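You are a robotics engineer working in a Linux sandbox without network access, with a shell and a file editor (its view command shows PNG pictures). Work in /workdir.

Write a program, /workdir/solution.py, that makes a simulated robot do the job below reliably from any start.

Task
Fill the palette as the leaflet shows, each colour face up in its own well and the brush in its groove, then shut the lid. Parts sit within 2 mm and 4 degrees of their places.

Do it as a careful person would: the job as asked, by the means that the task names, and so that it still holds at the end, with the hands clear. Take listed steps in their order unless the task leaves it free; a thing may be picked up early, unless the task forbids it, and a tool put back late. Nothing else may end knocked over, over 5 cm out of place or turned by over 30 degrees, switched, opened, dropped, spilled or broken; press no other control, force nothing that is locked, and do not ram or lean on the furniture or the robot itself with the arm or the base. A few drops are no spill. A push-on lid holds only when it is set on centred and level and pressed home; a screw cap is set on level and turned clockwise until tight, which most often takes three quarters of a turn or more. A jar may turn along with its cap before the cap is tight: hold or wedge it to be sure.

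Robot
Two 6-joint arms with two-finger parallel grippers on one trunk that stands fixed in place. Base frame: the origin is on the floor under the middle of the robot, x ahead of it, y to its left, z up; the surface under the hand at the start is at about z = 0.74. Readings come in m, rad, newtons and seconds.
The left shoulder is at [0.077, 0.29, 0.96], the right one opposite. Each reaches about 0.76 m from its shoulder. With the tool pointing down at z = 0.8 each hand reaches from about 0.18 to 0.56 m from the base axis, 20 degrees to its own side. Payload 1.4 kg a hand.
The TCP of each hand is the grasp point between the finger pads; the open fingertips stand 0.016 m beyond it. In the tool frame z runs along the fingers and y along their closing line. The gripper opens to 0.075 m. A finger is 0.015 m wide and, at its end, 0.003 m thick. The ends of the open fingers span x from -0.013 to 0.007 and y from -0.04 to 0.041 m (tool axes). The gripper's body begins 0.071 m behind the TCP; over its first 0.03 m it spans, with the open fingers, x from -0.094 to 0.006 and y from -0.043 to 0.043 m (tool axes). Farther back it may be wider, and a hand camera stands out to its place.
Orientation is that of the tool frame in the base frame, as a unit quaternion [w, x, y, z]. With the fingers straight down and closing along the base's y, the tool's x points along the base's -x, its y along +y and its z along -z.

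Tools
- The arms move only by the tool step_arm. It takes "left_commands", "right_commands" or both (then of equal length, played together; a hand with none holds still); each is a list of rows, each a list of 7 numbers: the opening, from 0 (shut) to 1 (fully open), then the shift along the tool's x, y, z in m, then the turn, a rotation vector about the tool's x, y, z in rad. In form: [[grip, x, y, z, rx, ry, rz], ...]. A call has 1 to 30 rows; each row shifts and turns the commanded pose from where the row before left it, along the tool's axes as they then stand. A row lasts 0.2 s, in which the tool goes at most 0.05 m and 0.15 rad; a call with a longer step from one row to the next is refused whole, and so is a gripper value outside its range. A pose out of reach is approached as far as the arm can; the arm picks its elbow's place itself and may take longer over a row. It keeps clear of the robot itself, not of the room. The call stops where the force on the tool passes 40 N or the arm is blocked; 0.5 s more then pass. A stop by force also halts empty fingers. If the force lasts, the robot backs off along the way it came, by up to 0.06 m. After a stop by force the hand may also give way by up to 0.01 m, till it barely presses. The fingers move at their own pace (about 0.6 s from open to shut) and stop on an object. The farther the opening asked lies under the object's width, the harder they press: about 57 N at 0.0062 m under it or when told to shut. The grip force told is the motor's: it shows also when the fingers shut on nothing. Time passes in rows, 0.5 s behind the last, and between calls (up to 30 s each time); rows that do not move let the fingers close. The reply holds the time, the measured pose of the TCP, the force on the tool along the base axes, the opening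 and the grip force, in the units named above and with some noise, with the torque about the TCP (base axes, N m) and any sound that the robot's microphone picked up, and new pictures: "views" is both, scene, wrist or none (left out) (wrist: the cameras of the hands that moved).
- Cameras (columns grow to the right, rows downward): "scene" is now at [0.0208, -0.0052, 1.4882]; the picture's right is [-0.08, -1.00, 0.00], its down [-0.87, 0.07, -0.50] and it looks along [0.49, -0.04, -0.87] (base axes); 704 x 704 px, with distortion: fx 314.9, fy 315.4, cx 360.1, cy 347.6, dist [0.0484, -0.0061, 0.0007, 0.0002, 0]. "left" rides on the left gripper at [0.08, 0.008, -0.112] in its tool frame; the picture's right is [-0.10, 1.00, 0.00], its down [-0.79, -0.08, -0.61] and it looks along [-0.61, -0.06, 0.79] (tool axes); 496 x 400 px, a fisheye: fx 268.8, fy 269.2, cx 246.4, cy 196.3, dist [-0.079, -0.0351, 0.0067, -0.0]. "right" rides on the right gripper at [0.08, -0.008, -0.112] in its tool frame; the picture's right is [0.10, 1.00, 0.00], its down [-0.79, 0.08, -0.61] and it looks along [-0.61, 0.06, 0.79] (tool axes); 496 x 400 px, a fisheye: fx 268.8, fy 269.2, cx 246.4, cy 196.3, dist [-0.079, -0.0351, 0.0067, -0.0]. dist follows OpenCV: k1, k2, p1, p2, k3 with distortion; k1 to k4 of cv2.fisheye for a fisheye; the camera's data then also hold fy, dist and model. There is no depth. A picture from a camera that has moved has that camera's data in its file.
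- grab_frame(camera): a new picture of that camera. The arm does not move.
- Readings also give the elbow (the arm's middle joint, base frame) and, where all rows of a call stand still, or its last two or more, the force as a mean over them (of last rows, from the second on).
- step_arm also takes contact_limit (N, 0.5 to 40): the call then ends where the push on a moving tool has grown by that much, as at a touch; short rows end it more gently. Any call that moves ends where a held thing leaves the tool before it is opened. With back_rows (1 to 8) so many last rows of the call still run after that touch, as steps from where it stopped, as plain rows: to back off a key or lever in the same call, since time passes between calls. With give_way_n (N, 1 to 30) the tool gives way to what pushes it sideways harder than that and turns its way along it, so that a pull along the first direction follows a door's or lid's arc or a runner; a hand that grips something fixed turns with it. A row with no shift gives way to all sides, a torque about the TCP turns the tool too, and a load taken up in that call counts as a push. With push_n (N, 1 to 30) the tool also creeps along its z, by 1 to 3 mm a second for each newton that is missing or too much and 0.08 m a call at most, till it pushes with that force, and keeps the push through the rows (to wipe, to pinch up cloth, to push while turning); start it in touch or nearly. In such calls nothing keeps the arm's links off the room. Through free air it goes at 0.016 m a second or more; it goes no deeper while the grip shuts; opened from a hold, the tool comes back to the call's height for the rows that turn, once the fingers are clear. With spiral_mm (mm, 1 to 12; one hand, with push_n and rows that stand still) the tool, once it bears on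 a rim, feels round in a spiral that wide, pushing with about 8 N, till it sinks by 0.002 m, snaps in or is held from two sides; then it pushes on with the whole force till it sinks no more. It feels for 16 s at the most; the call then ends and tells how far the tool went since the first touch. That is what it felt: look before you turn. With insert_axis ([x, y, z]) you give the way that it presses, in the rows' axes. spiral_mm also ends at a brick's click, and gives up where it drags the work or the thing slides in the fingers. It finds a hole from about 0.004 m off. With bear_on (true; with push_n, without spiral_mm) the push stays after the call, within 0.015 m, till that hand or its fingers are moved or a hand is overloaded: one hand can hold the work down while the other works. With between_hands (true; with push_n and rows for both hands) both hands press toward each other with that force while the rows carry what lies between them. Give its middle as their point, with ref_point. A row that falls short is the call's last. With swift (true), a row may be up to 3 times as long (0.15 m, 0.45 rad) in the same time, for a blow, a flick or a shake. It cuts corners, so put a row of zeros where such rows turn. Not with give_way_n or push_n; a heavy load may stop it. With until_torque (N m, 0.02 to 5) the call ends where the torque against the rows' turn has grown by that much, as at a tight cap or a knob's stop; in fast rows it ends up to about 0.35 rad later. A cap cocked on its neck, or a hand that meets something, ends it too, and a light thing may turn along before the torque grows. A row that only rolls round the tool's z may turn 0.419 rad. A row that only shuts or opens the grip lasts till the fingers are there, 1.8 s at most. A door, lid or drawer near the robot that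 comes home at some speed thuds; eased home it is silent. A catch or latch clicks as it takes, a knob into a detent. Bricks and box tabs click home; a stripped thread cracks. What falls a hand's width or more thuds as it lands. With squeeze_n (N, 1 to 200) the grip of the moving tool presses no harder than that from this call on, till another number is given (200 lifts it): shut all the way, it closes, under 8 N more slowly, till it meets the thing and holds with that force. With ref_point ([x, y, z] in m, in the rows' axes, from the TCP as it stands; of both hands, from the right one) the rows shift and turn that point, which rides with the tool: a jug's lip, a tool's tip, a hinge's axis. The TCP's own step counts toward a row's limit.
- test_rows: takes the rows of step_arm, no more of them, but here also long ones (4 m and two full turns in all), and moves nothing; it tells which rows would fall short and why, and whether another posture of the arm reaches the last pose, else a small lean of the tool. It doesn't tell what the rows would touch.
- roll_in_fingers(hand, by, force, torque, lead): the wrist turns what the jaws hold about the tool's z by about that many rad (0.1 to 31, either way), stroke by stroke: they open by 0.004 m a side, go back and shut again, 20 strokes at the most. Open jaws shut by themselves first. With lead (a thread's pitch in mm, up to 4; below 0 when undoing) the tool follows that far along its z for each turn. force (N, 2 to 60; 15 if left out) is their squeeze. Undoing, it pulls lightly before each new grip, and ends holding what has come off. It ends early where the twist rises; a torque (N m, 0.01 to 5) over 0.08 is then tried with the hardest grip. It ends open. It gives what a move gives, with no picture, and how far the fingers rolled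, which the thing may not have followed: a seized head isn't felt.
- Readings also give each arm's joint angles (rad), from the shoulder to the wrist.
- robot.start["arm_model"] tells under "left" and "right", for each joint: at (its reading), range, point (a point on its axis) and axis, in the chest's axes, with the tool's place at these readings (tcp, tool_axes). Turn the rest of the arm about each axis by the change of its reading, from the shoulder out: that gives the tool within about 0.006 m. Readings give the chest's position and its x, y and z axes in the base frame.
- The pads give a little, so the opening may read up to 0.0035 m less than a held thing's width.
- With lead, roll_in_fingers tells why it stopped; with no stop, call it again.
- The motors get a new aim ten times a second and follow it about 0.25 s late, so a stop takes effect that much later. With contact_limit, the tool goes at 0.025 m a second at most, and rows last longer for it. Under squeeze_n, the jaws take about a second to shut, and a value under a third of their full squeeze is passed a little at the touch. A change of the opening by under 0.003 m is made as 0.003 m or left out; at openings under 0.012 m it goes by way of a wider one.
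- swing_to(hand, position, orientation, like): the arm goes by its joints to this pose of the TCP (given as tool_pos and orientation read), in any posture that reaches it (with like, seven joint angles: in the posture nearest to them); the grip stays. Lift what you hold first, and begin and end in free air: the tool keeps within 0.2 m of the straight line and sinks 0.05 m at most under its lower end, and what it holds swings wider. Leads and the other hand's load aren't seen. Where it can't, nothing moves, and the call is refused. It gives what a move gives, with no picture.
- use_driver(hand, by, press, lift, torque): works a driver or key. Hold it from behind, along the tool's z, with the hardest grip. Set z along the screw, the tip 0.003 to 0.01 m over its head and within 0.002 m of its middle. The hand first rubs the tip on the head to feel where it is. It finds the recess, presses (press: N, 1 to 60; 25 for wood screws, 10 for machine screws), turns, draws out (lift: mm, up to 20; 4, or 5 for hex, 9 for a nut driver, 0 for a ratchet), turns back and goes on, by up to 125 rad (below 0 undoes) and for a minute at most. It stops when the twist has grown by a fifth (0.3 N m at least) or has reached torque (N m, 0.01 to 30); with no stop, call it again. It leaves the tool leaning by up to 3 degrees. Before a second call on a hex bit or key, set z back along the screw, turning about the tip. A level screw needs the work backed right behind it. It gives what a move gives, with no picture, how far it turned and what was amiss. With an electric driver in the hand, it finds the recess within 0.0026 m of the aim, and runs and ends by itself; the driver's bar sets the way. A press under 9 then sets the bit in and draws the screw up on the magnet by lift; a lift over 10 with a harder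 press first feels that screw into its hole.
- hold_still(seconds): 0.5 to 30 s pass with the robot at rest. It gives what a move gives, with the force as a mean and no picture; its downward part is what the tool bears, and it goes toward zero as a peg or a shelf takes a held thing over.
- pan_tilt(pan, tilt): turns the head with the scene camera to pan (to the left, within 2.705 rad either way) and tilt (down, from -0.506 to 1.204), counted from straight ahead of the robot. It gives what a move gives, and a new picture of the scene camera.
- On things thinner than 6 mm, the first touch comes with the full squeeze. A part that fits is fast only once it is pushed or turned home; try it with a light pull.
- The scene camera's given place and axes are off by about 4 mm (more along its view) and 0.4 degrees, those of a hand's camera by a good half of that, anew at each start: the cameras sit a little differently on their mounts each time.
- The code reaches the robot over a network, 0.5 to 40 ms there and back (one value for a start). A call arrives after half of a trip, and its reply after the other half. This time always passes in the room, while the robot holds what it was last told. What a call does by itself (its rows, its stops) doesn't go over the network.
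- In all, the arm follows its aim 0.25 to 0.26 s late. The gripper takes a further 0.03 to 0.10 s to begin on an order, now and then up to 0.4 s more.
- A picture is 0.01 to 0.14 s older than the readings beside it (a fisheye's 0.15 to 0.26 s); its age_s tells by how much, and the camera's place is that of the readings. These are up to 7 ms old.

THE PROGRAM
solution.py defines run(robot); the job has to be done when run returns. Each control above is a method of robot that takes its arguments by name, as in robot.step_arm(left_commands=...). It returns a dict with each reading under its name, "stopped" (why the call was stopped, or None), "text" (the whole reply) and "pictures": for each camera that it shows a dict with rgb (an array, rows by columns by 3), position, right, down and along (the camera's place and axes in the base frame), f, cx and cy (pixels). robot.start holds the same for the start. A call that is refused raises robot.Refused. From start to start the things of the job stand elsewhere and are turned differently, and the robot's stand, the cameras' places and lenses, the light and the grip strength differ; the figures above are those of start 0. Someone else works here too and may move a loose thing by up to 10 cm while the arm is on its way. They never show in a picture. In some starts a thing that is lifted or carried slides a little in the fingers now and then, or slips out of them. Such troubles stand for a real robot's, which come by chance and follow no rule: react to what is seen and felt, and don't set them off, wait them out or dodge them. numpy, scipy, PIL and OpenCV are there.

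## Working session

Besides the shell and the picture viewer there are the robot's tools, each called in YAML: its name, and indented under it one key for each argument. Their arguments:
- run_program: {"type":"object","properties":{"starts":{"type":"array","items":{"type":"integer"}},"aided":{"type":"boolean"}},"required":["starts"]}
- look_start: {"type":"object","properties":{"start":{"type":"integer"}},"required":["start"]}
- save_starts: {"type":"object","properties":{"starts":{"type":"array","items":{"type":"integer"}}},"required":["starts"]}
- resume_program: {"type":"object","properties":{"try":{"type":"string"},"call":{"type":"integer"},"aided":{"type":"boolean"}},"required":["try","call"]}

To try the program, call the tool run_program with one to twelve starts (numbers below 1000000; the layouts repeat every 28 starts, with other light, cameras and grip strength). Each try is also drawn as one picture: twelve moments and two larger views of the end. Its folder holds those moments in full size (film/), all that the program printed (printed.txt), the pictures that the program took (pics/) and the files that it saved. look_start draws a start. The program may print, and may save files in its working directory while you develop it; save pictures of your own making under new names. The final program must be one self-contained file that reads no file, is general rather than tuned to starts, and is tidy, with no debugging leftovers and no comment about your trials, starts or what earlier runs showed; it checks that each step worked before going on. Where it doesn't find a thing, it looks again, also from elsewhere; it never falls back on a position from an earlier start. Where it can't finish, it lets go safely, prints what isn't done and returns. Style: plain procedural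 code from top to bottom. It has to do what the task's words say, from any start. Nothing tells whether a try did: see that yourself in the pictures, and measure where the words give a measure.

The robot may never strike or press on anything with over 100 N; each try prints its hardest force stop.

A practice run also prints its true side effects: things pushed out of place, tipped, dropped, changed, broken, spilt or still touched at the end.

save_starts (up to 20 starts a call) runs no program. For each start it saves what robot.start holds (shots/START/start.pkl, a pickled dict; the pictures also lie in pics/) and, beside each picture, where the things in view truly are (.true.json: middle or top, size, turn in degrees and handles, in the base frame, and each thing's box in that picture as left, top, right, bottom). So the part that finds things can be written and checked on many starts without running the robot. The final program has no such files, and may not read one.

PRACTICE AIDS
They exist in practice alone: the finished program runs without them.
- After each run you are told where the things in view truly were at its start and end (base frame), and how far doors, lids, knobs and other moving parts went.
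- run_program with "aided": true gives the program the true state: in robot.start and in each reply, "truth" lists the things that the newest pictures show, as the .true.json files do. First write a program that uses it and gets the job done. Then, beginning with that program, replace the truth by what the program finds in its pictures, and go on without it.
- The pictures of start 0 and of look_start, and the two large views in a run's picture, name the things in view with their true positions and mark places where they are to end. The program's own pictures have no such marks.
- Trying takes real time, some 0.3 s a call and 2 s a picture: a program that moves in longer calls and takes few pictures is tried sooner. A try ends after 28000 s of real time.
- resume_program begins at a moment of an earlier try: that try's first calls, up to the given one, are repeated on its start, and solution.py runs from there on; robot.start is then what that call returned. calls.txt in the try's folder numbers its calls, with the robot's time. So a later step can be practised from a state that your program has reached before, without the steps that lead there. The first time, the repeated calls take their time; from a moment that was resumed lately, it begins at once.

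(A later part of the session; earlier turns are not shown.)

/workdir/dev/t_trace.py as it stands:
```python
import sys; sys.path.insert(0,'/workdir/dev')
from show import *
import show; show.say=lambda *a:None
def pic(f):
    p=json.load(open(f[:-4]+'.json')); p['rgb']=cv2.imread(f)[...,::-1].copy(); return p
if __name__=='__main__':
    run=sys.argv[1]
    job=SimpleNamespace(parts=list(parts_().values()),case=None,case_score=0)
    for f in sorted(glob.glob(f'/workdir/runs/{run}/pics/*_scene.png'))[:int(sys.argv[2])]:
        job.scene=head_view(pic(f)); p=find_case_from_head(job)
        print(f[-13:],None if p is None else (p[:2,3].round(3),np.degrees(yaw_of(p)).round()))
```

run_program:
  starts: [268,269,270,271,272,273,274,275,276,277,278,279]

```text
start 268: the program ran to its end; ended at 1046 s after 841 calls; force stops 1, the hardest at 40 N; side effects: none; picture: runs/053_start268/film.png
truly, at the start (base frame, m): palette case middle [0.428, 0.06, 0.745], turned 9.0 degrees; round colour pan middle [0.434, 0.389, 0.748], turned -88.0 degrees; round colour pan middle [0.49, -0.179, 0.748], turned -83.0 degrees; round colour pan middle [0.504, 0.323, 0.748], turned -88.0 degrees; round colour pan middle [0.438, 0.253, 0.748], turned -88.0 degrees; round colour pan middle [0.436, 0.321, 0.748], turned -88.0 degrees; round colour pan middle [0.502, 0.391, 0.748], turned -88.0 degrees; round colour pan middle [0.482, -0.113, 0.748], turned -83.0 degrees; round colour pan middle [0.506, 0.255, 0.748], turned -88.0 degrees; oblong powder pan middle [0.435, -0.29, 0.748], turned -83.0 degrees; oblong powder pan middle [0.501, -0.266, 0.748], turned -83.0 degrees; double-ended brush middle [0.417, -0.163, 0.756], turned -83.0 degrees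; palette lid middle [0.414, 0.15, 0.81], turned to 108.7 degrees (shut 0.0, open 108.0); pressed pan tray middle [0.47, 0.322, 0.745], turned -88.0 degrees; pan and brush tray middle [0.459, -0.201, 0.748], turned -83.0 degrees
truly, at the end (base frame, m): palette case middle [0.429, 0.06, 0.745], turned 9.0 degrees; round colour pan middle [0.334, 0.08, 0.75], turned -140.0 degrees; round colour pan middle [0.374, 0.086, 0.75], turned 20.0 degrees; round colour pan middle [0.411, 0.093, 0.75], turned 130.0 degrees; round colour pan middle [0.452, 0.1, 0.75], turned 170.0 degrees; round colour pan middle [0.339, 0.041, 0.75], turned -82.0 degrees; round colour pan middle [0.379, 0.047, 0.75], turned -82.0 degrees; round colour pan middle [0.419, 0.053, 0.75], turned -84.0 degrees; round colour pan middle [0.458, 0.06, 0.75], turned -102.0 degrees; oblong powder pan middle [0.505, 0.108, 0.75], turned 9.0 degrees; oblong powder pan middle [0.512, 0.068, 0.75], turned -171.0 degrees; double-ended brush middle [0.436, 0.018, 0.751], turned -170.0 degrees; pressed pan tray middle [0.469, 0.322, 0.745], turned -88.0 degrees; face cloth middle [0.496, 0.566, 0.758], its own corners [[0.594, 0.654, 0.756], [0.405, 0.655, 0.747], [0.396, 0.503, 0.747], [0.594, 0.476, 0.751]], 39% lying open; face cloth tray middle [0.495, 0.565, 0.76], turned -90.0 degrees; pan and brush tray middle [0.459, -0.201, 0.748], turned -83.0 degrees
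truly, parts that move: palette lid turns from 0 (shut) to 108 (open) degrees: 108.7 at the start, -0 to 109.3 on the way, -0 at the end

start 269: the program ran to its end; ended at 1252 s after 1039 calls; force stops 0; side effects: none; picture: runs/053_start269/film.png
truly, at the start (base frame, m): palette case middle [0.5, -0.115, 0.745], turned 173.0 degrees; round colour pan middle [0.456, 0.238, 0.748], turned -85.0 degrees; round colour pan middle [0.533, -0.331, 0.748], turned -89.0 degrees; round colour pan middle [0.53, 0.176, 0.748], turned -85.0 degrees; round colour pan middle [0.468, 0.103, 0.748], turned -85.0 degrees; round colour pan middle [0.462, 0.17, 0.748], turned -85.0 degrees; round colour pan middle [0.524, 0.244, 0.748], turned -85.0 degrees; round colour pan middle [0.532, -0.264, 0.748], turned -89.0 degrees; round colour pan middle [0.535, 0.108, 0.748], turned -85.0 degrees; oblong powder pan middle [0.467, -0.435, 0.748], turned -89.0 degrees; oblong powder pan middle [0.535, -0.419, 0.748], turned -89.0 degrees; double-ended brush middle [0.463, -0.307, 0.756], turned -89.0 degrees; palette lid middle [0.489, -0.205, 0.81], turned to 108.7 degrees (shut 0.0, open 108.0); pan and brush tray middle [0.5, -0.349, 0.748], turned -89.0 degrees; face cloth middle [0.546, 0.416, 0.758], its own corners [[0.644, 0.504, 0.756], [0.455, 0.505, 0.747], [0.446, 0.353, 0.747], [0.644, 0.326, 0.751]], 39% lying open; face cloth tray middle [0.545, 0.415, 0.76], turned -90.0 degrees
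truly, at the end (base frame, m): palette case middle [0.5, -0.115, 0.745], turned 173.0 degrees; round colour pan middle [0.586, -0.162, 0.75], turned -109.0 degrees; round colour pan middle [0.546, -0.156, 0.75], turned -80.0 degrees; round colour pan middle [0.507, -0.151, 0.75], turned 142.0 degrees; round colour pan middle [0.466, -0.145, 0.75], turned -24.0 degrees; round colour pan middle [0.591, -0.122, 0.75], turned -75.0 degrees; round colour pan middle [0.551, -0.117, 0.75], turned 125.0 degrees; round colour pan middle [0.512, -0.111, 0.75], turned -166.0 degrees; round colour pan middle [0.472, -0.106, 0.75], turned 53.0 degrees; oblong powder pan middle [0.414, -0.139, 0.75], turned -8.0 degrees; oblong powder pan middle [0.418, -0.1, 0.75], turned -7.0 degrees; double-ended brush middle [0.507, -0.074, 0.751], turned 173.0 degrees; pan and brush tray middle [0.499, -0.349, 0.748], turned -89.0 degrees; face cloth middle [0.546, 0.416, 0.758], its own corners [[0.644, 0.504, 0.756], [0.455, 0.505, 0.747], [0.446, 0.353, 0.747], [0.644, 0.326, 0.751]], 39% lying open; face cloth tray middle [0.545, 0.415, 0.76], turned -90.0 degrees; pressed pan tray middle [0.496, 0.173, 0.745], turned -85.0 degrees
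truly, parts that move: palette lid turns from 0 (shut) to 108 (open) degrees: 108.7 at the start, -0 to 109.5 on the way, -0 at the end

start 270: the program ran to its end; ended at 872 s after 741 calls; force stops 0; side effects: none; picture: runs/053_start270/film.png
truly, at the start (base frame, m): palette case middle [0.471, -0.069, 0.745], turned -138.0 degrees; round colour pan middle [0.421, 0.243, 0.748], turned -87.0 degrees; round colour pan middle [0.504, -0.337, 0.748], turned -90.0 degrees; round colour pan middle [0.493, 0.179, 0.748], turned -87.0 degrees; round colour pan middle [0.429, 0.107, 0.748], turned -87.0 degrees; round colour pan middle [0.425, 0.175, 0.748], turned -87.0 degrees; round colour pan middle [0.489, 0.247, 0.748], turned -87.0 degrees; round colour pan middle [0.483, -0.272, 0.748], turned -132.0 degrees; round colour pan middle [0.497, 0.111, 0.748], turned -87.0 degrees; oblong powder pan middle [0.435, -0.44, 0.748], turned -90.0 degrees; oblong powder pan middle [0.504, -0.425, 0.748], turned -90.0 degrees; double-ended brush middle [0.434, -0.312, 0.756], turned -90.0 degrees; pressed pan tray middle [0.459, 0.177, 0.745], turned -87.0 degrees; palette lid middle [0.531, -0.138, 0.81], turned to 108.7 degrees (shut 0.0, open 108.0); pan and brush tray middle [0.47, -0.355, 0.748], turned -90.0 degrees; face cloth middle [0.496, 0.416, 0.758], its own corners [[0.594, 0.504, 0.756], [0.405, 0.505, 0.747], [0.396, 0.353, 0.747], [0.594, 0.326, 0.751]], 39% lying open
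truly, at the end (base frame, m): palette case middle [0.471, -0.069, 0.745], turned -138.0 degrees; round colour pan middle [0.563, -0.035, 0.75], turned -138.0 degrees; round colour pan middle [0.532, -0.063, 0.75], turned -128.0 degrees; round colour pan middle [0.502, -0.088, 0.75], turned -140.0 degrees; round colour pan middle [0.473, -0.116, 0.75], turned -150.0 degrees; round colour pan middle [0.536, -0.005, 0.75], turned -107.0 degrees; round colour pan middle [0.506, -0.032, 0.75], turned -92.0 degrees; round colour pan middle [0.476, -0.058, 0.75], turned -8.0 degrees; round colour pan middle [0.445, -0.086, 0.75], turned 166.0 degrees; oblong powder pan middle [0.432, -0.15, 0.75], turned -139.0 degrees; oblong powder pan middle [0.405, -0.121, 0.75], turned 41.0 degrees; double-ended brush middle [0.444, -0.037, 0.751], turned -139.0 degrees; face cloth middle [0.496, 0.416, 0.758], its own corners [[0.594, 0.504, 0.756], [0.405, 0.505, 0.747], [0.396, 0.353, 0.747], [0.594, 0.326, 0.751]], 39% lying open; face cloth tray middle [0.495, 0.415, 0.76], turned -90.0 degrees; pan and brush tray middle [0.47, -0.355, 0.748], turned -90.0 degrees; pressed pan tray middle [0.459, 0.177, 0.745], turned -87.0 degrees
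truly, parts that move: palette lid turns from 0 (shut) to 108 (open) degrees: 108.7 at the start, -0 to 109.5 on the way, -0 at the end

start 271: the program ran to its end; ended at 973 s after 795 calls; force stops 0; side effects: none; picture: runs/053_start271/film.png
truly, at the start (base frame, m): palette case middle [0.501, 0.029, 0.745], turned -131.0 degrees; round colour pan middle [0.477, 0.349, 0.748], turned -86.0 degrees; round colour pan middle [0.539, -0.247, 0.748], turned -88.0 degrees; round colour pan middle [0.55, 0.286, 0.748], turned -86.0 degrees; round colour pan middle [0.487, 0.213, 0.748], turned -86.0 degrees; round colour pan middle [0.482, 0.281, 0.748], turned -86.0 degrees; round colour pan middle [0.545, 0.353, 0.748], turned -86.0 degrees; round colour pan middle [0.537, -0.18, 0.748], turned -88.0 degrees; round colour pan middle [0.554, 0.218, 0.748], turned -86.0 degrees; oblong powder pan middle [0.474, -0.353, 0.748], turned -88.0 degrees; oblong powder pan middle [0.542, -0.335, 0.748], turned -88.0 degrees; double-ended brush middle [0.468, -0.225, 0.756], turned -88.0 degrees; palette lid middle [0.57, -0.031, 0.81], turned to 108.7 degrees (shut 0.0, open 108.0); pressed pan tray middle [0.516, 0.283, 0.745], turned -86.0 degrees; pan and brush tray middle [0.506, -0.267, 0.748], turned -88.0 degrees; face cloth middle [0.546, 0.516, 0.758], its own corners [[0.644, 0.604, 0.756], [0.455, 0.605, 0.747], [0.446, 0.453, 0.747], [0.644, 0.426, 0.751]], 39% lying open
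truly, at the end (base frame, m): palette case middle [0.499, 0.026, 0.745], turned -131.0 degrees; round colour pan middle [0.585, 0.072, 0.75], turned -113.0 degrees; round colour pan middle [0.56, 0.042, 0.75], turned -85.0 degrees; round colour pan middle [0.533, 0.012, 0.75], turned -124.0 degrees; round colour pan middle [0.505, -0.019, 0.75], turned -120.0 degrees; round colour pan middle [0.555, 0.099, 0.75], turned -95.0 degrees; round colour pan middle [0.529, 0.067, 0.75], turned 84.0 degrees; round colour pan middle [0.503, 0.038, 0.75], turned -76.0 degrees; round colour pan middle [0.476, 0.008, 0.75], turned 94.0 degrees; oblong powder pan middle [0.471, -0.058, 0.75], turned -131.0 degrees; oblong powder pan middle [0.44, -0.033, 0.75], turned -131.0 degrees; double-ended brush middle [0.467, 0.053, 0.751], turned -132.0 degrees; face cloth middle [0.546, 0.516, 0.758], its own corners [[0.644, 0.604, 0.756], [0.455, 0.605, 0.747], [0.446, 0.453, 0.747], [0.644, 0.426, 0.751]], 39% lying open; face cloth tray middle [0.545, 0.515, 0.76], turned -90.0 degrees; pan and brush tray middle [0.506, -0.266, 0.748], turned -88.0 degrees; pressed pan tray middle [0.516, 0.283, 0.745], turned -86.0 degrees
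truly, parts that move: palette lid turns from 0 (shut) to 108 (open) degrees: 108.7 at the start, -0 to 109.3 on the way, -0 at the end

start 272: the program ran to its end; ended at 862 s after 715 calls; force stops 0; side effects: none; picture: runs/053_start272/film.png
truly, at the start (base frame, m): palette case middle [0.418, -0.029, 0.745], turned -99.0 degrees; round colour pan middle [0.415, 0.298, 0.748], turned -85.0 degrees; round colour pan middle [0.491, -0.299, 0.748], turned -92.0 degrees; round colour pan middle [0.488, 0.236, 0.748], turned -85.0 degrees; round colour pan middle [0.426, 0.163, 0.748], turned -85.0 degrees; round colour pan middle [0.42, 0.23, 0.748], turned -85.0 degrees; round colour pan middle [0.483, 0.304, 0.748], turned -85.0 degrees; round colour pan middle [0.493, -0.232, 0.748], turned -92.0 degrees; round colour pan middle [0.494, 0.168, 0.748], turned -85.0 degrees; oblong powder pan middle [0.418, -0.399, 0.748], turned -92.0 degrees; oblong powder pan middle [0.487, -0.387, 0.748], turned -92.0 degrees; double-ended brush middle [0.422, -0.271, 0.756], turned -92.0 degrees; pressed pan tray middle [0.454, 0.233, 0.745], turned -85.0 degrees; palette lid middle [0.508, -0.043, 0.81], turned to 108.7 degrees (shut 0.0, open 108.0); face cloth middle [0.496, 0.466, 0.758], its own corners [[0.594, 0.554, 0.756], [0.405, 0.555, 0.747], [0.396, 0.403, 0.747], [0.594, 0.376, 0.751]], 39% lying open; face cloth tray middle [0.495, 0.465, 0.76], turned -90.0 degrees
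truly, at the end (base frame, m): palette case middle [0.418, -0.03, 0.745], turned -99.0 degrees; round colour pan middle [0.467, 0.055, 0.75], turned -85.0 degrees; round colour pan middle [0.46, 0.015, 0.75], turned -88.0 degrees; round colour pan middle [0.454, -0.024, 0.75], turned -93.0 degrees; round colour pan middle [0.448, -0.064, 0.75], turned -88.0 degrees; round colour pan middle [0.427, 0.061, 0.75], turned -10.0 degrees; round colour pan middle [0.42, 0.022, 0.75], turned -163.0 degrees; round colour pan middle [0.414, -0.018, 0.75], turned 35.0 degrees; round colour pan middle [0.408, -0.057, 0.75], turned 58.0 degrees; oblong powder pan middle [0.439, -0.117, 0.75], turned -99.0 degrees; oblong powder pan middle [0.4, -0.111, 0.75], turned -99.0 degrees; double-ended brush middle [0.376, -0.023, 0.751], turned 82.0 degrees; face cloth middle [0.496, 0.466, 0.758], its own corners [[0.594, 0.554, 0.756], [0.405, 0.555, 0.747], [0.396, 0.403, 0.747], [0.594, 0.376, 0.751]], 39% lying open; face cloth tray middle [0.495, 0.465, 0.76], turned -90.0 degrees; pan and brush tray middle [0.455, -0.315, 0.748], turned -92.0 degrees; pressed pan tray middle [0.455, 0.233, 0.745], turned -85.0 degrees
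truly, parts that move: palette lid turns from 0 (shut) to 108 (open) degrees: 108.7 at the start, -0 to 109.3 on the way, -0 at the end

start 273: the program ran to its end; ended at 1037 s after 851 calls; force stops 0; side effects: none; picture: runs/053_start273/film.png
truly, at the start (base frame, m): palette case middle [0.515, 0.046, 0.745], turned -24.0 degrees; round colour pan middle [0.435, 0.388, 0.748], turned -89.0 degrees; round colour pan middle [0.491, -0.207, 0.748], turned -94.0 degrees; round colour pan middle [0.505, 0.321, 0.748], turned -89.0 degrees; round colour pan middle [0.438, 0.252, 0.748], turned -89.0 degrees; round colour pan middle [0.437, 0.32, 0.748], turned -89.0 degrees; round colour pan middle [0.503, 0.389, 0.748], turned -89.0 degrees; round colour pan middle [0.514, -0.124, 0.748], turned 56.0 degrees; round colour pan middle [0.506, 0.253, 0.748], turned -89.0 degrees; oblong powder pan middle [0.415, -0.304, 0.748], turned -94.0 degrees; oblong powder pan middle [0.485, -0.294, 0.748], turned -94.0 degrees; double-ended brush middle [0.423, -0.176, 0.756], turned -94.0 degrees; pressed pan tray middle [0.471, 0.321, 0.745], turned -89.0 degrees; palette lid middle [0.552, 0.13, 0.81], turned to 108.7 degrees (shut 0.0, open 108.0); face cloth middle [0.496, 0.566, 0.758], its own corners [[0.594, 0.654, 0.756], [0.405, 0.655, 0.747], [0.396, 0.503, 0.747], [0.594, 0.476, 0.751]], 39% lying open; pan and brush tray middle [0.456, -0.222, 0.748], turned -94.0 degrees
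truly, at the end (base frame, m): palette case middle [0.477, 0.051, 0.745], turned -23.0 degrees; round colour pan middle [0.407, 0.119, 0.75], turned -159.0 degrees; round colour pan middle [0.444, 0.103, 0.75], turned -30.0 degrees; round colour pan middle [0.48, 0.087, 0.75], turned 101.0 degrees; round colour pan middle [0.517, 0.072, 0.75], turned -35.0 degrees; round colour pan middle [0.392, 0.082, 0.75], turned -112.0 degrees; round colour pan middle [0.428, 0.066, 0.75], turned 158.0 degrees; round colour pan middle [0.465, 0.051, 0.75], turned 122.0 degrees; round colour pan middle [0.502, 0.035, 0.75], turned -122.0 degrees; oblong powder pan middle [0.567, 0.05, 0.75], turned -23.0 degrees; oblong powder pan middle [0.551, 0.014, 0.75], turned -23.0 degrees; double-ended brush middle [0.462, 0.011, 0.751], turned 157.0 degrees; face cloth middle [0.496, 0.566, 0.758], its own corners [[0.594, 0.654, 0.756], [0.405, 0.655, 0.747], [0.396, 0.503, 0.747], [0.594, 0.476, 0.751]], 39% lying open; pressed pan tray middle [0.471, 0.32, 0.745], turned -89.0 degrees; face cloth tray middle [0.495, 0.565, 0.76], turned -90.0 degrees; pan and brush tray middle [0.455, -0.221, 0.748], turned -94.0 degrees
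truly, parts that move: palette lid turns from 0 (shut) to 108 (open) degrees: 108.7 at the start, -0 to 110 on the way, -0 at the end

start 274: the program ran to its end; ended at 1056 s after 870 calls; force stops 0; side effects: none; picture: runs/053_start274/film.png
truly, at the start (base frame, m): palette case middle [0.503, -0.009, 0.745], turned -14.0 degrees; round colour pan middle [0.453, 0.306, 0.748], turned -80.0 degrees; round colour pan middle [0.544, -0.235, 0.748], turned -88.0 degrees; round colour pan middle [0.533, 0.252, 0.748], turned -80.0 degrees; round colour pan middle [0.478, 0.172, 0.748], turned -80.0 degrees; round colour pan middle [0.466, 0.239, 0.748], turned -80.0 degrees; round colour pan middle [0.52, 0.319, 0.748], turned -80.0 degrees; round colour pan middle [0.523, -0.18, 0.748], turned 97.0 degrees; round colour pan middle [0.545, 0.185, 0.748], turned -80.0 degrees; oblong powder pan middle [0.478, -0.34, 0.748], turned -88.0 degrees; oblong powder pan middle [0.547, -0.323, 0.748], turned -88.0 degrees; double-ended brush middle [0.473, -0.212, 0.756], turned -88.0 degrees; face cloth middle [0.546, 0.516, 0.758], its own corners [[0.644, 0.604, 0.756], [0.455, 0.605, 0.747], [0.446, 0.453, 0.747], [0.644, 0.426, 0.751]], 39% lying open; face cloth tray middle [0.545, 0.515, 0.76], turned -90.0 degrees; palette lid middle [0.526, 0.079, 0.81], turned to 108.7 degrees (shut 0.0, open 108.0); pan and brush tray middle [0.511, -0.254, 0.748], turned -88.0 degrees
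truly, at the end (base frame, m): palette case middle [0.461, -0.014, 0.745], turned -15.0 degrees; round colour pan middle [0.381, 0.042, 0.75], turned -137.0 degrees; round colour pan middle [0.42, 0.033, 0.75], turned -14.0 degrees; round colour pan middle [0.459, 0.023, 0.75], turned -3.0 degrees; round colour pan middle [0.498, 0.013, 0.75], turned 41.0 degrees; round colour pan middle [0.372, 0.004, 0.75], turned -116.0 degrees; round colour pan middle [0.41, -0.006, 0.75], turned -101.0 degrees; round colour pan middle [0.449, -0.016, 0.75], turned -80.0 degrees; round colour pan middle [0.488, -0.026, 0.75], turned -80.0 degrees; oblong powder pan middle [0.55, 0.0, 0.75], turned -15.0 degrees; oblong powder pan middle [0.54, -0.039, 0.75], turned -15.0 degrees; double-ended brush middle [0.452, -0.055, 0.751], turned 165.0 degrees; face cloth middle [0.546, 0.516, 0.758], its own corners [[0.644, 0.604, 0.756], [0.455, 0.605, 0.747], [0.446, 0.453, 0.747], [0.644, 0.426, 0.751]], 39% lying open; face cloth tray middle [0.545, 0.515, 0.76], turned -90.0 degrees; pressed pan tray middle [0.499, 0.245, 0.745], turned -80.0 degrees; pan and brush tray middle [0.51, -0.254, 0.748], turned -88.0 degrees
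truly, parts that move: palette lid turns from 0 (shut) to 108 (open) degrees: 108.7 at the start, -0 to 110 on the way, -0 at the end

start 275: the program ran to its end; ended at 1003 s after 837 calls; force stops 0; side effects: none; picture: runs/053_start275/film.png
truly, at the start (base frame, m): palette case middle [0.461, -0.022, 0.745], turned -60.0 degrees; round colour pan middle [0.436, 0.298, 0.748], turned -90.0 degrees; round colour pan middle [0.504, -0.287, 0.748], turned -90.0 degrees; round colour pan middle [0.504, 0.23, 0.748], turned -90.0 degrees; round colour pan middle [0.436, 0.162, 0.748], turned -90.0 degrees; round colour pan middle [0.436, 0.23, 0.748], turned -90.0 degrees; round colour pan middle [0.504, 0.298, 0.748], turned -90.0 degrees; round colour pan middle [0.513, -0.199, 0.748], turned -45.0 degrees; round colour pan middle [0.504, 0.162, 0.748], turned -90.0 degrees; oblong powder pan middle [0.435, -0.39, 0.748], turned -90.0 degrees; oblong powder pan middle [0.504, -0.375, 0.748], turned -90.0 degrees; double-ended brush middle [0.434, -0.262, 0.756], turned -90.0 degrees; pressed pan tray middle [0.47, 0.23, 0.745], turned -90.0 degrees; palette lid middle [0.54, 0.024, 0.81], turned to 108.7 degrees (shut 0.0, open 108.0); pan and brush tray middle [0.47, -0.305, 0.748], turned -90.0 degrees; face cloth middle [0.496, 0.466, 0.758], its own corners [[0.594, 0.554, 0.756], [0.405, 0.555, 0.747], [0.396, 0.403, 0.747], [0.594, 0.376, 0.751]], 39% lying open
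truly, at the end (base frame, m): palette case middle [0.462, -0.023, 0.745], turned -60.0 degrees; round colour pan middle [0.448, 0.074, 0.75], turned 160.0 degrees; round colour pan middle [0.467, 0.039, 0.75], turned -64.0 degrees; round colour pan middle [0.488, 0.003, 0.75], turned -65.0 degrees; round colour pan middle [0.507, -0.031, 0.75], turned -93.0 degrees; round colour pan middle [0.413, 0.053, 0.75], turned -140.0 degrees; round colour pan middle [0.434, 0.019, 0.75], turned 177.0 degrees; round colour pan middle [0.453, -0.016, 0.75], turned 146.0 degrees; round colour pan middle [0.472, -0.051, 0.75], turned 179.0 degrees; oblong powder pan middle [0.533, -0.078, 0.75], turned -60.0 degrees; oblong powder pan middle [0.499, -0.097, 0.75], turned -60.0 degrees; double-ended brush middle [0.425, -0.043, 0.751], turned -60.0 degrees; face cloth middle [0.496, 0.466, 0.758], its own corners [[0.594, 0.554, 0.756], [0.405, 0.555, 0.747], [0.396, 0.403, 0.747], [0.594, 0.376, 0.751]], 39% lying open; face cloth tray middle [0.495, 0.465, 0.76], turned -90.0 degrees; pan and brush tray middle [0.47, -0.305, 0.748], turned -90.0 degrees; pressed pan tray middle [0.47, 0.23, 0.745], turned -90.0 degrees
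truly, parts that move: palette lid turns from 0 (shut) to 108 (open) degrees: 108.7 at the start, -0 to 109.6 on the way, -0 at the end

start 276: the program ran to its end; ended at 989 s after 793 calls; force stops 0; side effects: none; picture: runs/053_start276/film.png
truly, at the start (base frame, m): palette case middle [0.454, 0.056, 0.745], turned -13.0 degrees; round colour pan middle [0.438, 0.402, 0.748], turned -100.0 degrees; round colour pan middle [0.482, -0.189, 0.748], turned -80.0 degrees; round colour pan middle [0.493, 0.323, 0.748], turned -100.0 degrees; round colour pan middle [0.414, 0.268, 0.748], turned -100.0 degrees; round colour pan middle [0.426, 0.335, 0.748], turned -100.0 degrees; round colour pan middle [0.505, 0.39, 0.748], turned -100.0 degrees; round colour pan middle [0.46, -0.132, 0.748], turned 103.0 degrees; round colour pan middle [0.481, 0.256, 0.748], turned -100.0 degrees; oblong powder pan middle [0.432, -0.302, 0.748], turned -80.0 degrees; oblong powder pan middle [0.497, -0.276, 0.748], turned -80.0 degrees; double-ended brush middle [0.409, -0.176, 0.756], turned -80.0 degrees; pan and brush tray middle [0.452, -0.213, 0.748], turned -80.0 degrees; palette lid middle [0.475, 0.145, 0.81], turned to 108.7 degrees (shut 0.0, open 108.0); face cloth middle [0.496, 0.566, 0.758], its own corners [[0.594, 0.654, 0.756], [0.405, 0.655, 0.747], [0.396, 0.503, 0.747], [0.594, 0.476, 0.751]], 39% lying open; face cloth tray middle [0.495, 0.565, 0.76], turned -90.0 degrees
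truly, at the end (base frame, m): palette case middle [0.455, 0.056, 0.745], turned -13.0 degrees; round colour pan middle [0.374, 0.11, 0.75], turned -176.0 degrees; round colour pan middle [0.412, 0.102, 0.75], turned -1.0 degrees; round colour pan middle [0.452, 0.093, 0.75], turned 129.0 degrees; round colour pan middle [0.49, 0.083, 0.75], turned 132.0 degrees; round colour pan middle [0.365, 0.071, 0.75], turned -155.0 degrees; round colour pan middle [0.404, 0.062, 0.75], turned -154.0 degrees; round colour pan middle [0.442, 0.053, 0.75], turned -69.0 degrees; round colour pan middle [0.482, 0.045, 0.75], turned -117.0 degrees; oblong powder pan middle [0.544, 0.072, 0.75], turned -13.0 degrees; oblong powder pan middle [0.534, 0.033, 0.75], turned 167.0 degrees; double-ended brush middle [0.444, 0.015, 0.751], turned 168.0 degrees; pressed pan tray middle [0.46, 0.329, 0.745], turned -100.0 degrees; face cloth middle [0.496, 0.566, 0.758], its own corners [[0.594, 0.654, 0.756], [0.405, 0.655, 0.747], [0.396, 0.503, 0.747], [0.594, 0.476, 0.751]], 39% lying open; face cloth tray middle [0.495, 0.565, 0.76], turned -90.0 degrees; pan and brush tray middle [0.452, -0.213, 0.748], turned -80.0 degrees
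truly, parts that move: palette lid turns from 0 (shut) to 108 (open) degrees: 108.7 at the start, -0 to 109.3 on the way, -0 at the end

start 277: the program ran to its end; ended at 916 s after 804 calls; force stops 1, the hardest at 40 N; side effects: none; picture: runs/053_start277/film.png
truly, at the start (base frame, m): palette case middle [0.536, -0.03, 0.745], turned -60.0 degrees; round colour pan middle [0.436, 0.298, 0.748], turned -90.0 degrees; round colour pan middle [0.49, -0.297, 0.748], turned -93.0 degrees; round colour pan middle [0.504, 0.23, 0.748], turned -90.0 degrees; round colour pan middle [0.436, 0.162, 0.748], turned -90.0 degrees; round colour pan middle [0.436, 0.23, 0.748], turned -90.0 degrees; round colour pan middle [0.504, 0.298, 0.748], turned -90.0 degrees; round colour pan middle [0.493, -0.23, 0.748], turned -93.0 degrees; round colour pan middle [0.504, 0.162, 0.748], turned -90.0 degrees; oblong powder pan middle [0.416, -0.397, 0.748], turned -93.0 degrees; oblong powder pan middle [0.486, -0.385, 0.748], turned -93.0 degrees; double-ended brush middle [0.421, -0.269, 0.756], turned -93.0 degrees; face cloth middle [0.496, 0.466, 0.758], its own corners [[0.594, 0.554, 0.756], [0.405, 0.555, 0.747], [0.396, 0.403, 0.747], [0.594, 0.376, 0.751]], 39% lying open; pan and brush tray middle [0.455, -0.314, 0.748], turned -93.0 degrees; face cloth tray middle [0.495, 0.465, 0.76], turned -90.0 degrees; palette lid middle [0.615, 0.016, 0.81], turned to 108.7 degrees (shut 0.0, open 108.0)
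truly, at the end (base frame, m): palette case middle [0.538, -0.032, 0.745], turned -60.0 degrees; round colour pan middle [0.523, 0.065, 0.75], turned -40.0 degrees; round colour pan middle [0.543, 0.029, 0.75], turned -62.0 degrees; round colour pan middle [0.563, -0.005, 0.75], turned -60.0 degrees; round colour pan middle [0.583, -0.04, 0.75], turned -109.0 degrees; round colour pan middle [0.487, 0.044, 0.75], turned -139.0 degrees; round colour pan middle [0.508, 0.01, 0.75], turned -131.0 degrees; round colour pan middle [0.527, -0.025, 0.75], turned -102.0 degrees; round colour pan middle [0.548, -0.059, 0.75], turned -170.0 degrees; oblong powder pan middle [0.609, -0.086, 0.75], turned -60.0 degrees; oblong powder pan middle [0.574, -0.106, 0.75], turned -60.0 degrees; double-ended brush middle [0.501, -0.052, 0.751], turned 120.0 degrees; face cloth middle [0.496, 0.466, 0.758], its own corners [[0.594, 0.554, 0.756], [0.405, 0.555, 0.747], [0.396, 0.403, 0.747], [0.594, 0.376, 0.751]], 39% lying open; face cloth tray middle [0.495, 0.465, 0.76], turned -90.0 degrees; pan and brush tray middle [0.455, -0.314, 0.748], turned -92.0 degrees; pressed pan tray middle [0.47, 0.23, 0.745], turned -90.0 degrees
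truly, parts that move: palette lid turns from 0 (shut) to 108 (open) degrees: 108.7 at the start, -0 to 109.3 on the way, -0 at the end

start 278: the program ran to its end; ended at 1115 s after 949 calls; force stops 0; side effects: none; picture: runs/053_start278/film.png
truly, at the start (base frame, m): palette case middle [0.543, -0.121, 0.745], turned -104.0 degrees; round colour pan middle [0.489, 0.209, 0.748], turned -97.0 degrees; round colour pan middle [0.53, -0.395, 0.748], turned -83.0 degrees; round colour pan middle [0.548, 0.132, 0.748], turned -97.0 degrees; round colour pan middle [0.472, 0.074, 0.748], turned -97.0 degrees; round colour pan middle [0.48, 0.141, 0.748], turned -97.0 degrees; round colour pan middle [0.556, 0.2, 0.748], turned -97.0 degrees; round colour pan middle [0.522, -0.329, 0.748], turned -83.0 degrees; round colour pan middle [0.539, 0.065, 0.748], turned -97.0 degrees; oblong powder pan middle [0.475, -0.506, 0.748], turned -83.0 degrees; oblong powder pan middle [0.541, -0.482, 0.748], turned -83.0 degrees; double-ended brush middle [0.457, -0.379, 0.756], turned -83.0 degrees; face cloth middle [0.546, 0.366, 0.758], its own corners [[0.644, 0.454, 0.756], [0.455, 0.455, 0.747], [0.446, 0.303, 0.747], [0.644, 0.276, 0.751]], 39% lying open; pan and brush tray middle [0.499, -0.417, 0.748], turned -83.0 degrees; face cloth tray middle [0.545, 0.365, 0.76], turned -90.0 degrees; palette lid middle [0.632, -0.142, 0.81], turned to 108.4 degrees (shut 0.0, open 108.0)
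truly, at the end (base frame, m): palette case middle [0.543, -0.122, 0.745], turned -104.0 degrees; round colour pan middle [0.599, -0.041, 0.75], turned -113.0 degrees; round colour pan middle [0.59, -0.081, 0.75], turned -109.0 degrees; round colour pan middle [0.58, -0.119, 0.75], turned -105.0 degrees; round colour pan middle [0.571, -0.159, 0.75], turned -115.0 degrees; round colour pan middle [0.56, -0.031, 0.75], turned -71.0 degrees; round colour pan middle [0.551, -0.071, 0.75], turned -57.0 degrees; round colour pan middle [0.542, -0.11, 0.75], turned 28.0 degrees; round colour pan middle [0.532, -0.149, 0.75], turned -155.0 degrees; oblong powder pan middle [0.558, -0.211, 0.75], turned -104.0 degrees; oblong powder pan middle [0.52, -0.201, 0.75], turned -104.0 degrees; double-ended brush middle [0.504, -0.111, 0.751], turned 76.0 degrees; pan and brush tray middle [0.499, -0.417, 0.748], turned -83.0 degrees; face cloth middle [0.546, 0.366, 0.758], its own corners [[0.644, 0.454, 0.756], [0.455, 0.455, 0.747], [0.446, 0.303, 0.747], [0.644, 0.276, 0.751]], 39% lying open; face cloth tray middle [0.545, 0.365, 0.76], turned -90.0 degrees
truly, parts that move: palette lid turns from 0 (shut) to 108 (open) degrees: 108.4 at the start, -0 to 109 on the way, -0 at the end

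start 279: the program ran to its end; ended at 912 s after 719 calls; force stops 0; side effects: none; picture: runs/053_start279/film.png
truly, at the start (base frame, m): palette case middle [0.412, 0.043, 0.745], turned -15.0 degrees; round colour pan middle [0.421, 0.408, 0.748], turned -87.0 degrees; round colour pan middle [0.48, -0.184, 0.748], turned -84.0 degrees; round colour pan middle [0.492, 0.343, 0.748], turned -87.0 degrees; round colour pan middle [0.427, 0.272, 0.748], turned -87.0 degrees; round colour pan middle [0.424, 0.34, 0.748], turned -87.0 degrees; round colour pan middle [0.489, 0.411, 0.748], turned -87.0 degrees; round colour pan middle [0.446, -0.119, 0.748], turned -67.0 degrees; round colour pan middle [0.495, 0.275, 0.748], turned -87.0 degrees; oblong powder pan middle [0.423, -0.294, 0.748], turned -84.0 degrees; oblong powder pan middle [0.49, -0.271, 0.748], turned -84.0 degrees; double-ended brush middle [0.408, -0.167, 0.756], turned -84.0 degrees; palette lid middle [0.436, 0.131, 0.81], turned to 108.7 degrees (shut 0.0, open 108.0); pressed pan tray middle [0.458, 0.342, 0.745], turned -87.0 degrees; pan and brush tray middle [0.448, -0.205, 0.748], turned -84.0 degrees; face cloth middle [0.496, 0.566, 0.758], its own corners [[0.594, 0.654, 0.756], [0.405, 0.655, 0.747], [0.396, 0.503, 0.747], [0.594, 0.476, 0.751]], 39% lying open
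truly, at the end (base frame, m): palette case middle [0.414, 0.042, 0.745], turned -14.0 degrees; round colour pan middle [0.334, 0.098, 0.75], turned 152.0 degrees; round colour pan middle [0.373, 0.088, 0.75], turned -3.0 degrees; round colour pan middle [0.412, 0.079, 0.75], turned 110.0 degrees; round colour pan middle [0.451, 0.069, 0.75], turned 142.0 degrees; round colour pan middle [0.325, 0.06, 0.75], turned -150.0 degrees; round colour pan middle [0.364, 0.05, 0.75], turned -115.0 degrees; round colour pan middle [0.402, 0.04, 0.75], turned -86.0 degrees; round colour pan middle [0.441, 0.03, 0.75], turned -117.0 degrees; oblong powder pan middle [0.503, 0.055, 0.75], turned -14.0 degrees; oblong powder pan middle [0.493, 0.017, 0.75], turned -15.0 degrees; double-ended brush middle [0.405, 0.001, 0.751], turned 166.0 degrees; pressed pan tray middle [0.458, 0.342, 0.745], turned -87.0 degrees; face cloth middle [0.496, 0.566, 0.758], its own corners [[0.594, 0.654, 0.756], [0.405, 0.655, 0.747], [0.396, 0.503, 0.747], [0.594, 0.476, 0.751]], 39% lying open; face cloth tray middle [0.495, 0.565, 0.76], turned -90.0 degrees; pan and brush tray middle [0.448, -0.205, 0.748], turned -84.0 degrees
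truly, parts that move: palette lid turns from 0 (shut) to 108 (open) degrees: 108.7 at the start, -0 to 109.5 on the way, -0 at the end
```

```bash
cd /workdir; cat dev/measure.py; cat dev/t_end.py; ls runs/053_start268; cat runs/053_*/printed.txt | sort | uniq -c; head -3 runs/053_start268/calls.txt | cut -c1-300; for s in 268 277; do echo == $s; grep -n -i "stop\|heard" runs/053_start$s/calls.txt | cut -c1-300; wc -l runs/053_start$s/calls.txt; done; grep -il "thud" runs/053_*/calls.txt
```

```text
import numpy as np,sys
W=np.array([(-91,36),(-51,36),(-11,36),(29,36),(-91,-4),(-51,-4),(-11,-4),(29,-4),(83,36),(83,-4),(0,-41)],float)
for l in sys.stdin:
    v=list(map(float,l.split()));n=v[0];c=np.array(v[1:3]);yaw=v[3];P=np.array(v[4:26]).reshape(11,2);A=np.array(v[26:])
    best=None
    for a in np.radians(yaw+np.linspace(-.5,.5,11)):
        for dx in np.linspace(-.5,.5,5):
            for dy in np.linspace(-.5,.5,5):
                d=np.linalg.norm(P-c-[dx,dy]-W@np.array([[np.cos(a),np.sin(a)],[-np.sin(a),np.cos(a)]]),axis=1)
                if best is None or (d**2).sum()<(best**2).sum(): best=d
    print(int(n),'max mm %.1f'%best.max(),'max deg',abs((A-yaw+90)%180-90).max())
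import sys; sys.path.insert(0,'/workdir/dev')
from t_trace import *
R='/workdir/runs/046_start254/pics/'
ns=['022','024','025','026']
mont([cv2.imread(R+n+'_right.png') for n in ns],4,'/workdir/view/b.png',ns)
for n in ns: print(n,json.load(open(R+n+'_right.json'))['position'])
ims=[];labs=[]
for d in sorted(glob.glob(f'/workdir/runs/{sys.argv[1]}_start*')):
    fs=sorted(glob.glob(d+'/pics/*_scene.png'),key=lambda f:int(f.split('/')[-1].split('_')[0]))
    parts=list(parts_().values())
    for p in parts: p.placed=True
    job=SimpleNamespace(parts=parts,case=None,case_score=0,scene=head_view(pic(fs[-2])))
    pose=find_case_from_head(job)
    g=box_points(np.arange(-0.125,0.125,0.0007),np.linspace(0.07,-0.07,200),[0.002])
    px=project(job.scene,carry(pose,g)).reshape(200,-1,2)
    ims.append(np.ascontiguousarray(sample(job.scene.picture['rgb'],px)[...,::-1])); labs.append(d[-3:])
mont(ims,4,'/workdir/view/a.png',labs)
calls.txt
film
film.png
pics
printed.txt
solution.py
1 2.4 s step_arm
2 3.1 s swing_to
3 4.8 s step_arm
== 268
841 runs/053_start268/calls.txt
== 277
804 runs/053_start277/calls.txt
```

```bash
cd /workdir; python dev/t_end.py 053
```

```text
022 [0.2843, -0.1957, 0.971]
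024 [0.3083, -0.1476, 0.9503]
025 [0.3338, -0.0951, 0.9319]
026 [0.3579, -0.046, 0.9136]
```

View /workdir/view/a.png

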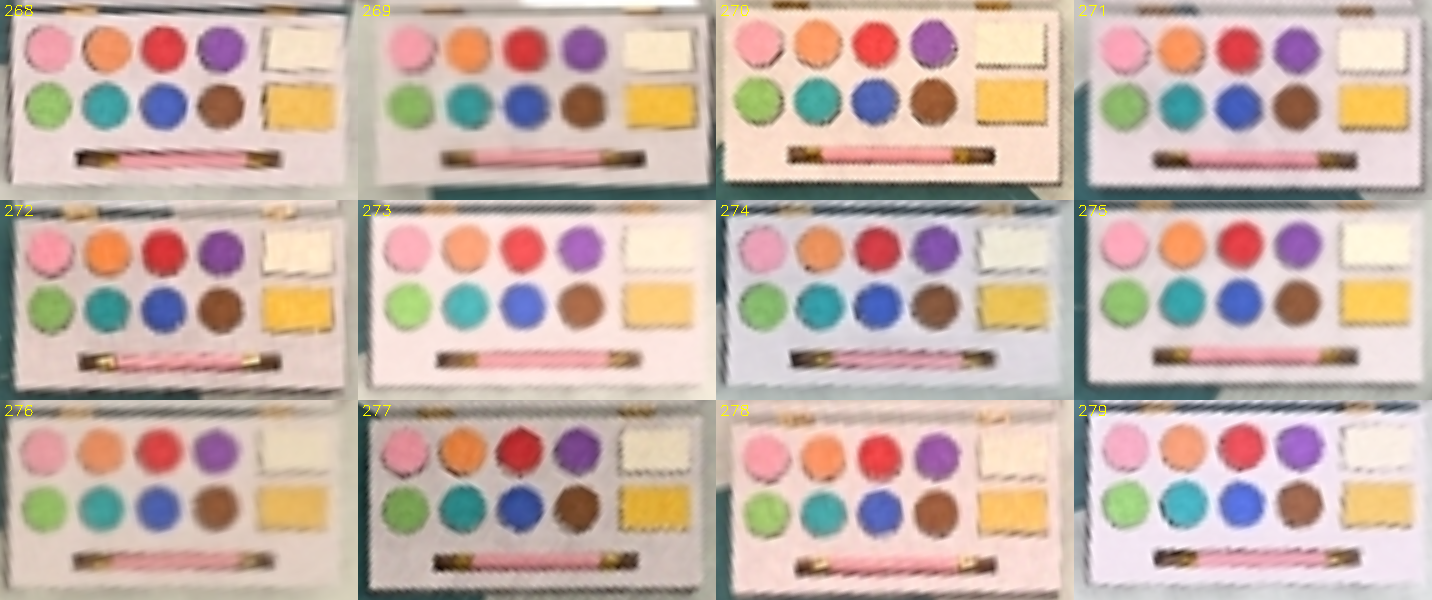

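```bash
cd /workdir; python dev/measure.py <<'EOF'
268 429 60 9 334 80 374 86 411 93 452 100 339 41 379 47 419 53 458 60 505 108 512 68 436 18 9 -171 -170
269 500 -115 173 586 -162 546 -156 507 -151 466 -145 591 -122 551 -117 512 -111 472 -106 414 -139 418 -100 507 -74 -8 -7 173
270 471 -69 -138 563 -35 532 -63 502 -88 473 -116 536 -5 506 -32 476 -58 445 -86 432 -150 405 -121 444 -37 -139 41 -139
271 499 26 -131 585 72 560 42 533 12 505 -19 555 99 529 67 503 38 476 8 471 -58 440 -33 467 53 -131 -131 -132
272 418 -30 -99 467 55 460 15 454 -24 448 -64 427 61 420 22 414 -18 408 -57 439 -117 400 -111 376 -23 -99 -99 82
273 477 51 -23 407 119 444 103 480 87 517 72 392 82 428 66 465 51 502 35 567 50 551 14 462 11 -23 -23 157
274 461 -14 -15 381 42 420 33 459 23 498 13 372 4 410 -6 449 -16 488 -26 550 0 540 -39 452 -55 -15 -15 165
275 462 -23 -60 448 74 467 39 488 3 507 -31 413 53 434 19 453 -16 472 -51 533 -78 499 -97 425 -43 -60 -60 -60
276 455 56 -13 374 110 412 102 452 93 490 83 365 71 404 62 442 53 482 45 544 72 534 33 444 15 -13 167 168
277 538 -32 -60 523 65 543 29 563 -5 583 -40 487 44 508 10 527 -25 548 -59 609 -86 574 -106 501 -52 -60 -60 120
278 543 -122 -104 599 -41 590 -81 580 -119 571 -159 560 -31 551 -71 542 -110 532 -149 558 -211 520 -201 504 -111 -104 -104 76
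279 414 42 -14 334 98 373 88 412 79 451 69 325 60 364 50 402 40 441 30 503 55 493 17 405 1 -14 -15 166
EOF
tail -25 runs/053_start268/calls.txt | tr '\n' ';'; echo; tail -25 runs/053_start277/calls.txt | tr '\n' ';'; echo; awk '{print $4}' runs/053_start268/calls.txt | sort | uniq -c; awk '{print NF}' runs/053_*/calls.txt | sort | uniq -c; ls runs/053_start268/film
```

```text
268 max mm 1.4 max deg 1.0
269 max mm 1.8 max deg 1.0
270 max mm 1.5 max deg 1.0
271 max mm 1.7 max deg 1.0
272 max mm 1.5 max deg 1.0
273 max mm 2.2 max deg 0.0
274 max mm 1.7 max deg 0.0
275 max mm 1.1 max deg 0.0
276 max mm 1.6 max deg 1.0
277 max mm 1.8 max deg 0.0
278 max mm 1.2 max deg 0.0
279 max mm 1.2 max deg 1.0
817 1017.7 s step_arm;818 1018.6 s step_arm;819 1019.5 s step_arm;820 1020.5 s step_arm;821 1021.4 s step_arm;822 1022.3 s step_arm;823 1023.2 s step_arm;824 1024.3 s step_arm;825 1025.5 s step_arm;826 1026.6 s step_arm;827 1027.7 s step_arm;828 1028.8 s step_arm;829 1030.0 s step_arm;830 1031.1 s step_arm;831 1032.2 s step_arm;832 1033.3 s step_arm;833 1034.5 s step_arm;834 1035.6 s step_arm;835 1036.7 s step_arm;836 1037.8 s step_arm;837 1038.8 s step_arm;838 1039.7 s step_arm;839 1040.8 s step_arm;840 1044.8 s step_arm;841 1045.5 s swing_to;
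780 882.9 s step_arm;781 889.4 s step_arm;782 890.3 s step_arm;783 892.2 s step_arm;784 893.3 s step_arm;785 894.2 s step_arm;786 895.1 s step_arm;787 896.0 s step_arm;788 896.9 s step_arm;789 897.8 s step_arm;790 898.7 s step_arm;791 899.6 s step_arm;792 900.7 s step_arm;793 901.8 s step_arm;794 903.0 s step_arm;795 904.0 s step_arm;796 905.2 s step_arm;797 906.3 s step_arm;798 907.4 s step_arm;799 908.5 s step_arm;800 909.3 s step_arm;801 910.2 s step_arm;802 911.3 s step_arm;803 915.5 s step_arm;804 916.2 s swing_to;
      1 grab_frame
     17 pan_tilt
    804 step_arm
     19 swing_to
   9954 4
00_0s.png
01_58s.png
02_94s.png
03_148s.png
04_232s.png
05_323s.png
06_460s.png
07_594s.png
08_717s.png
09_846s.png
10_965s.png
11_1046s.png
```

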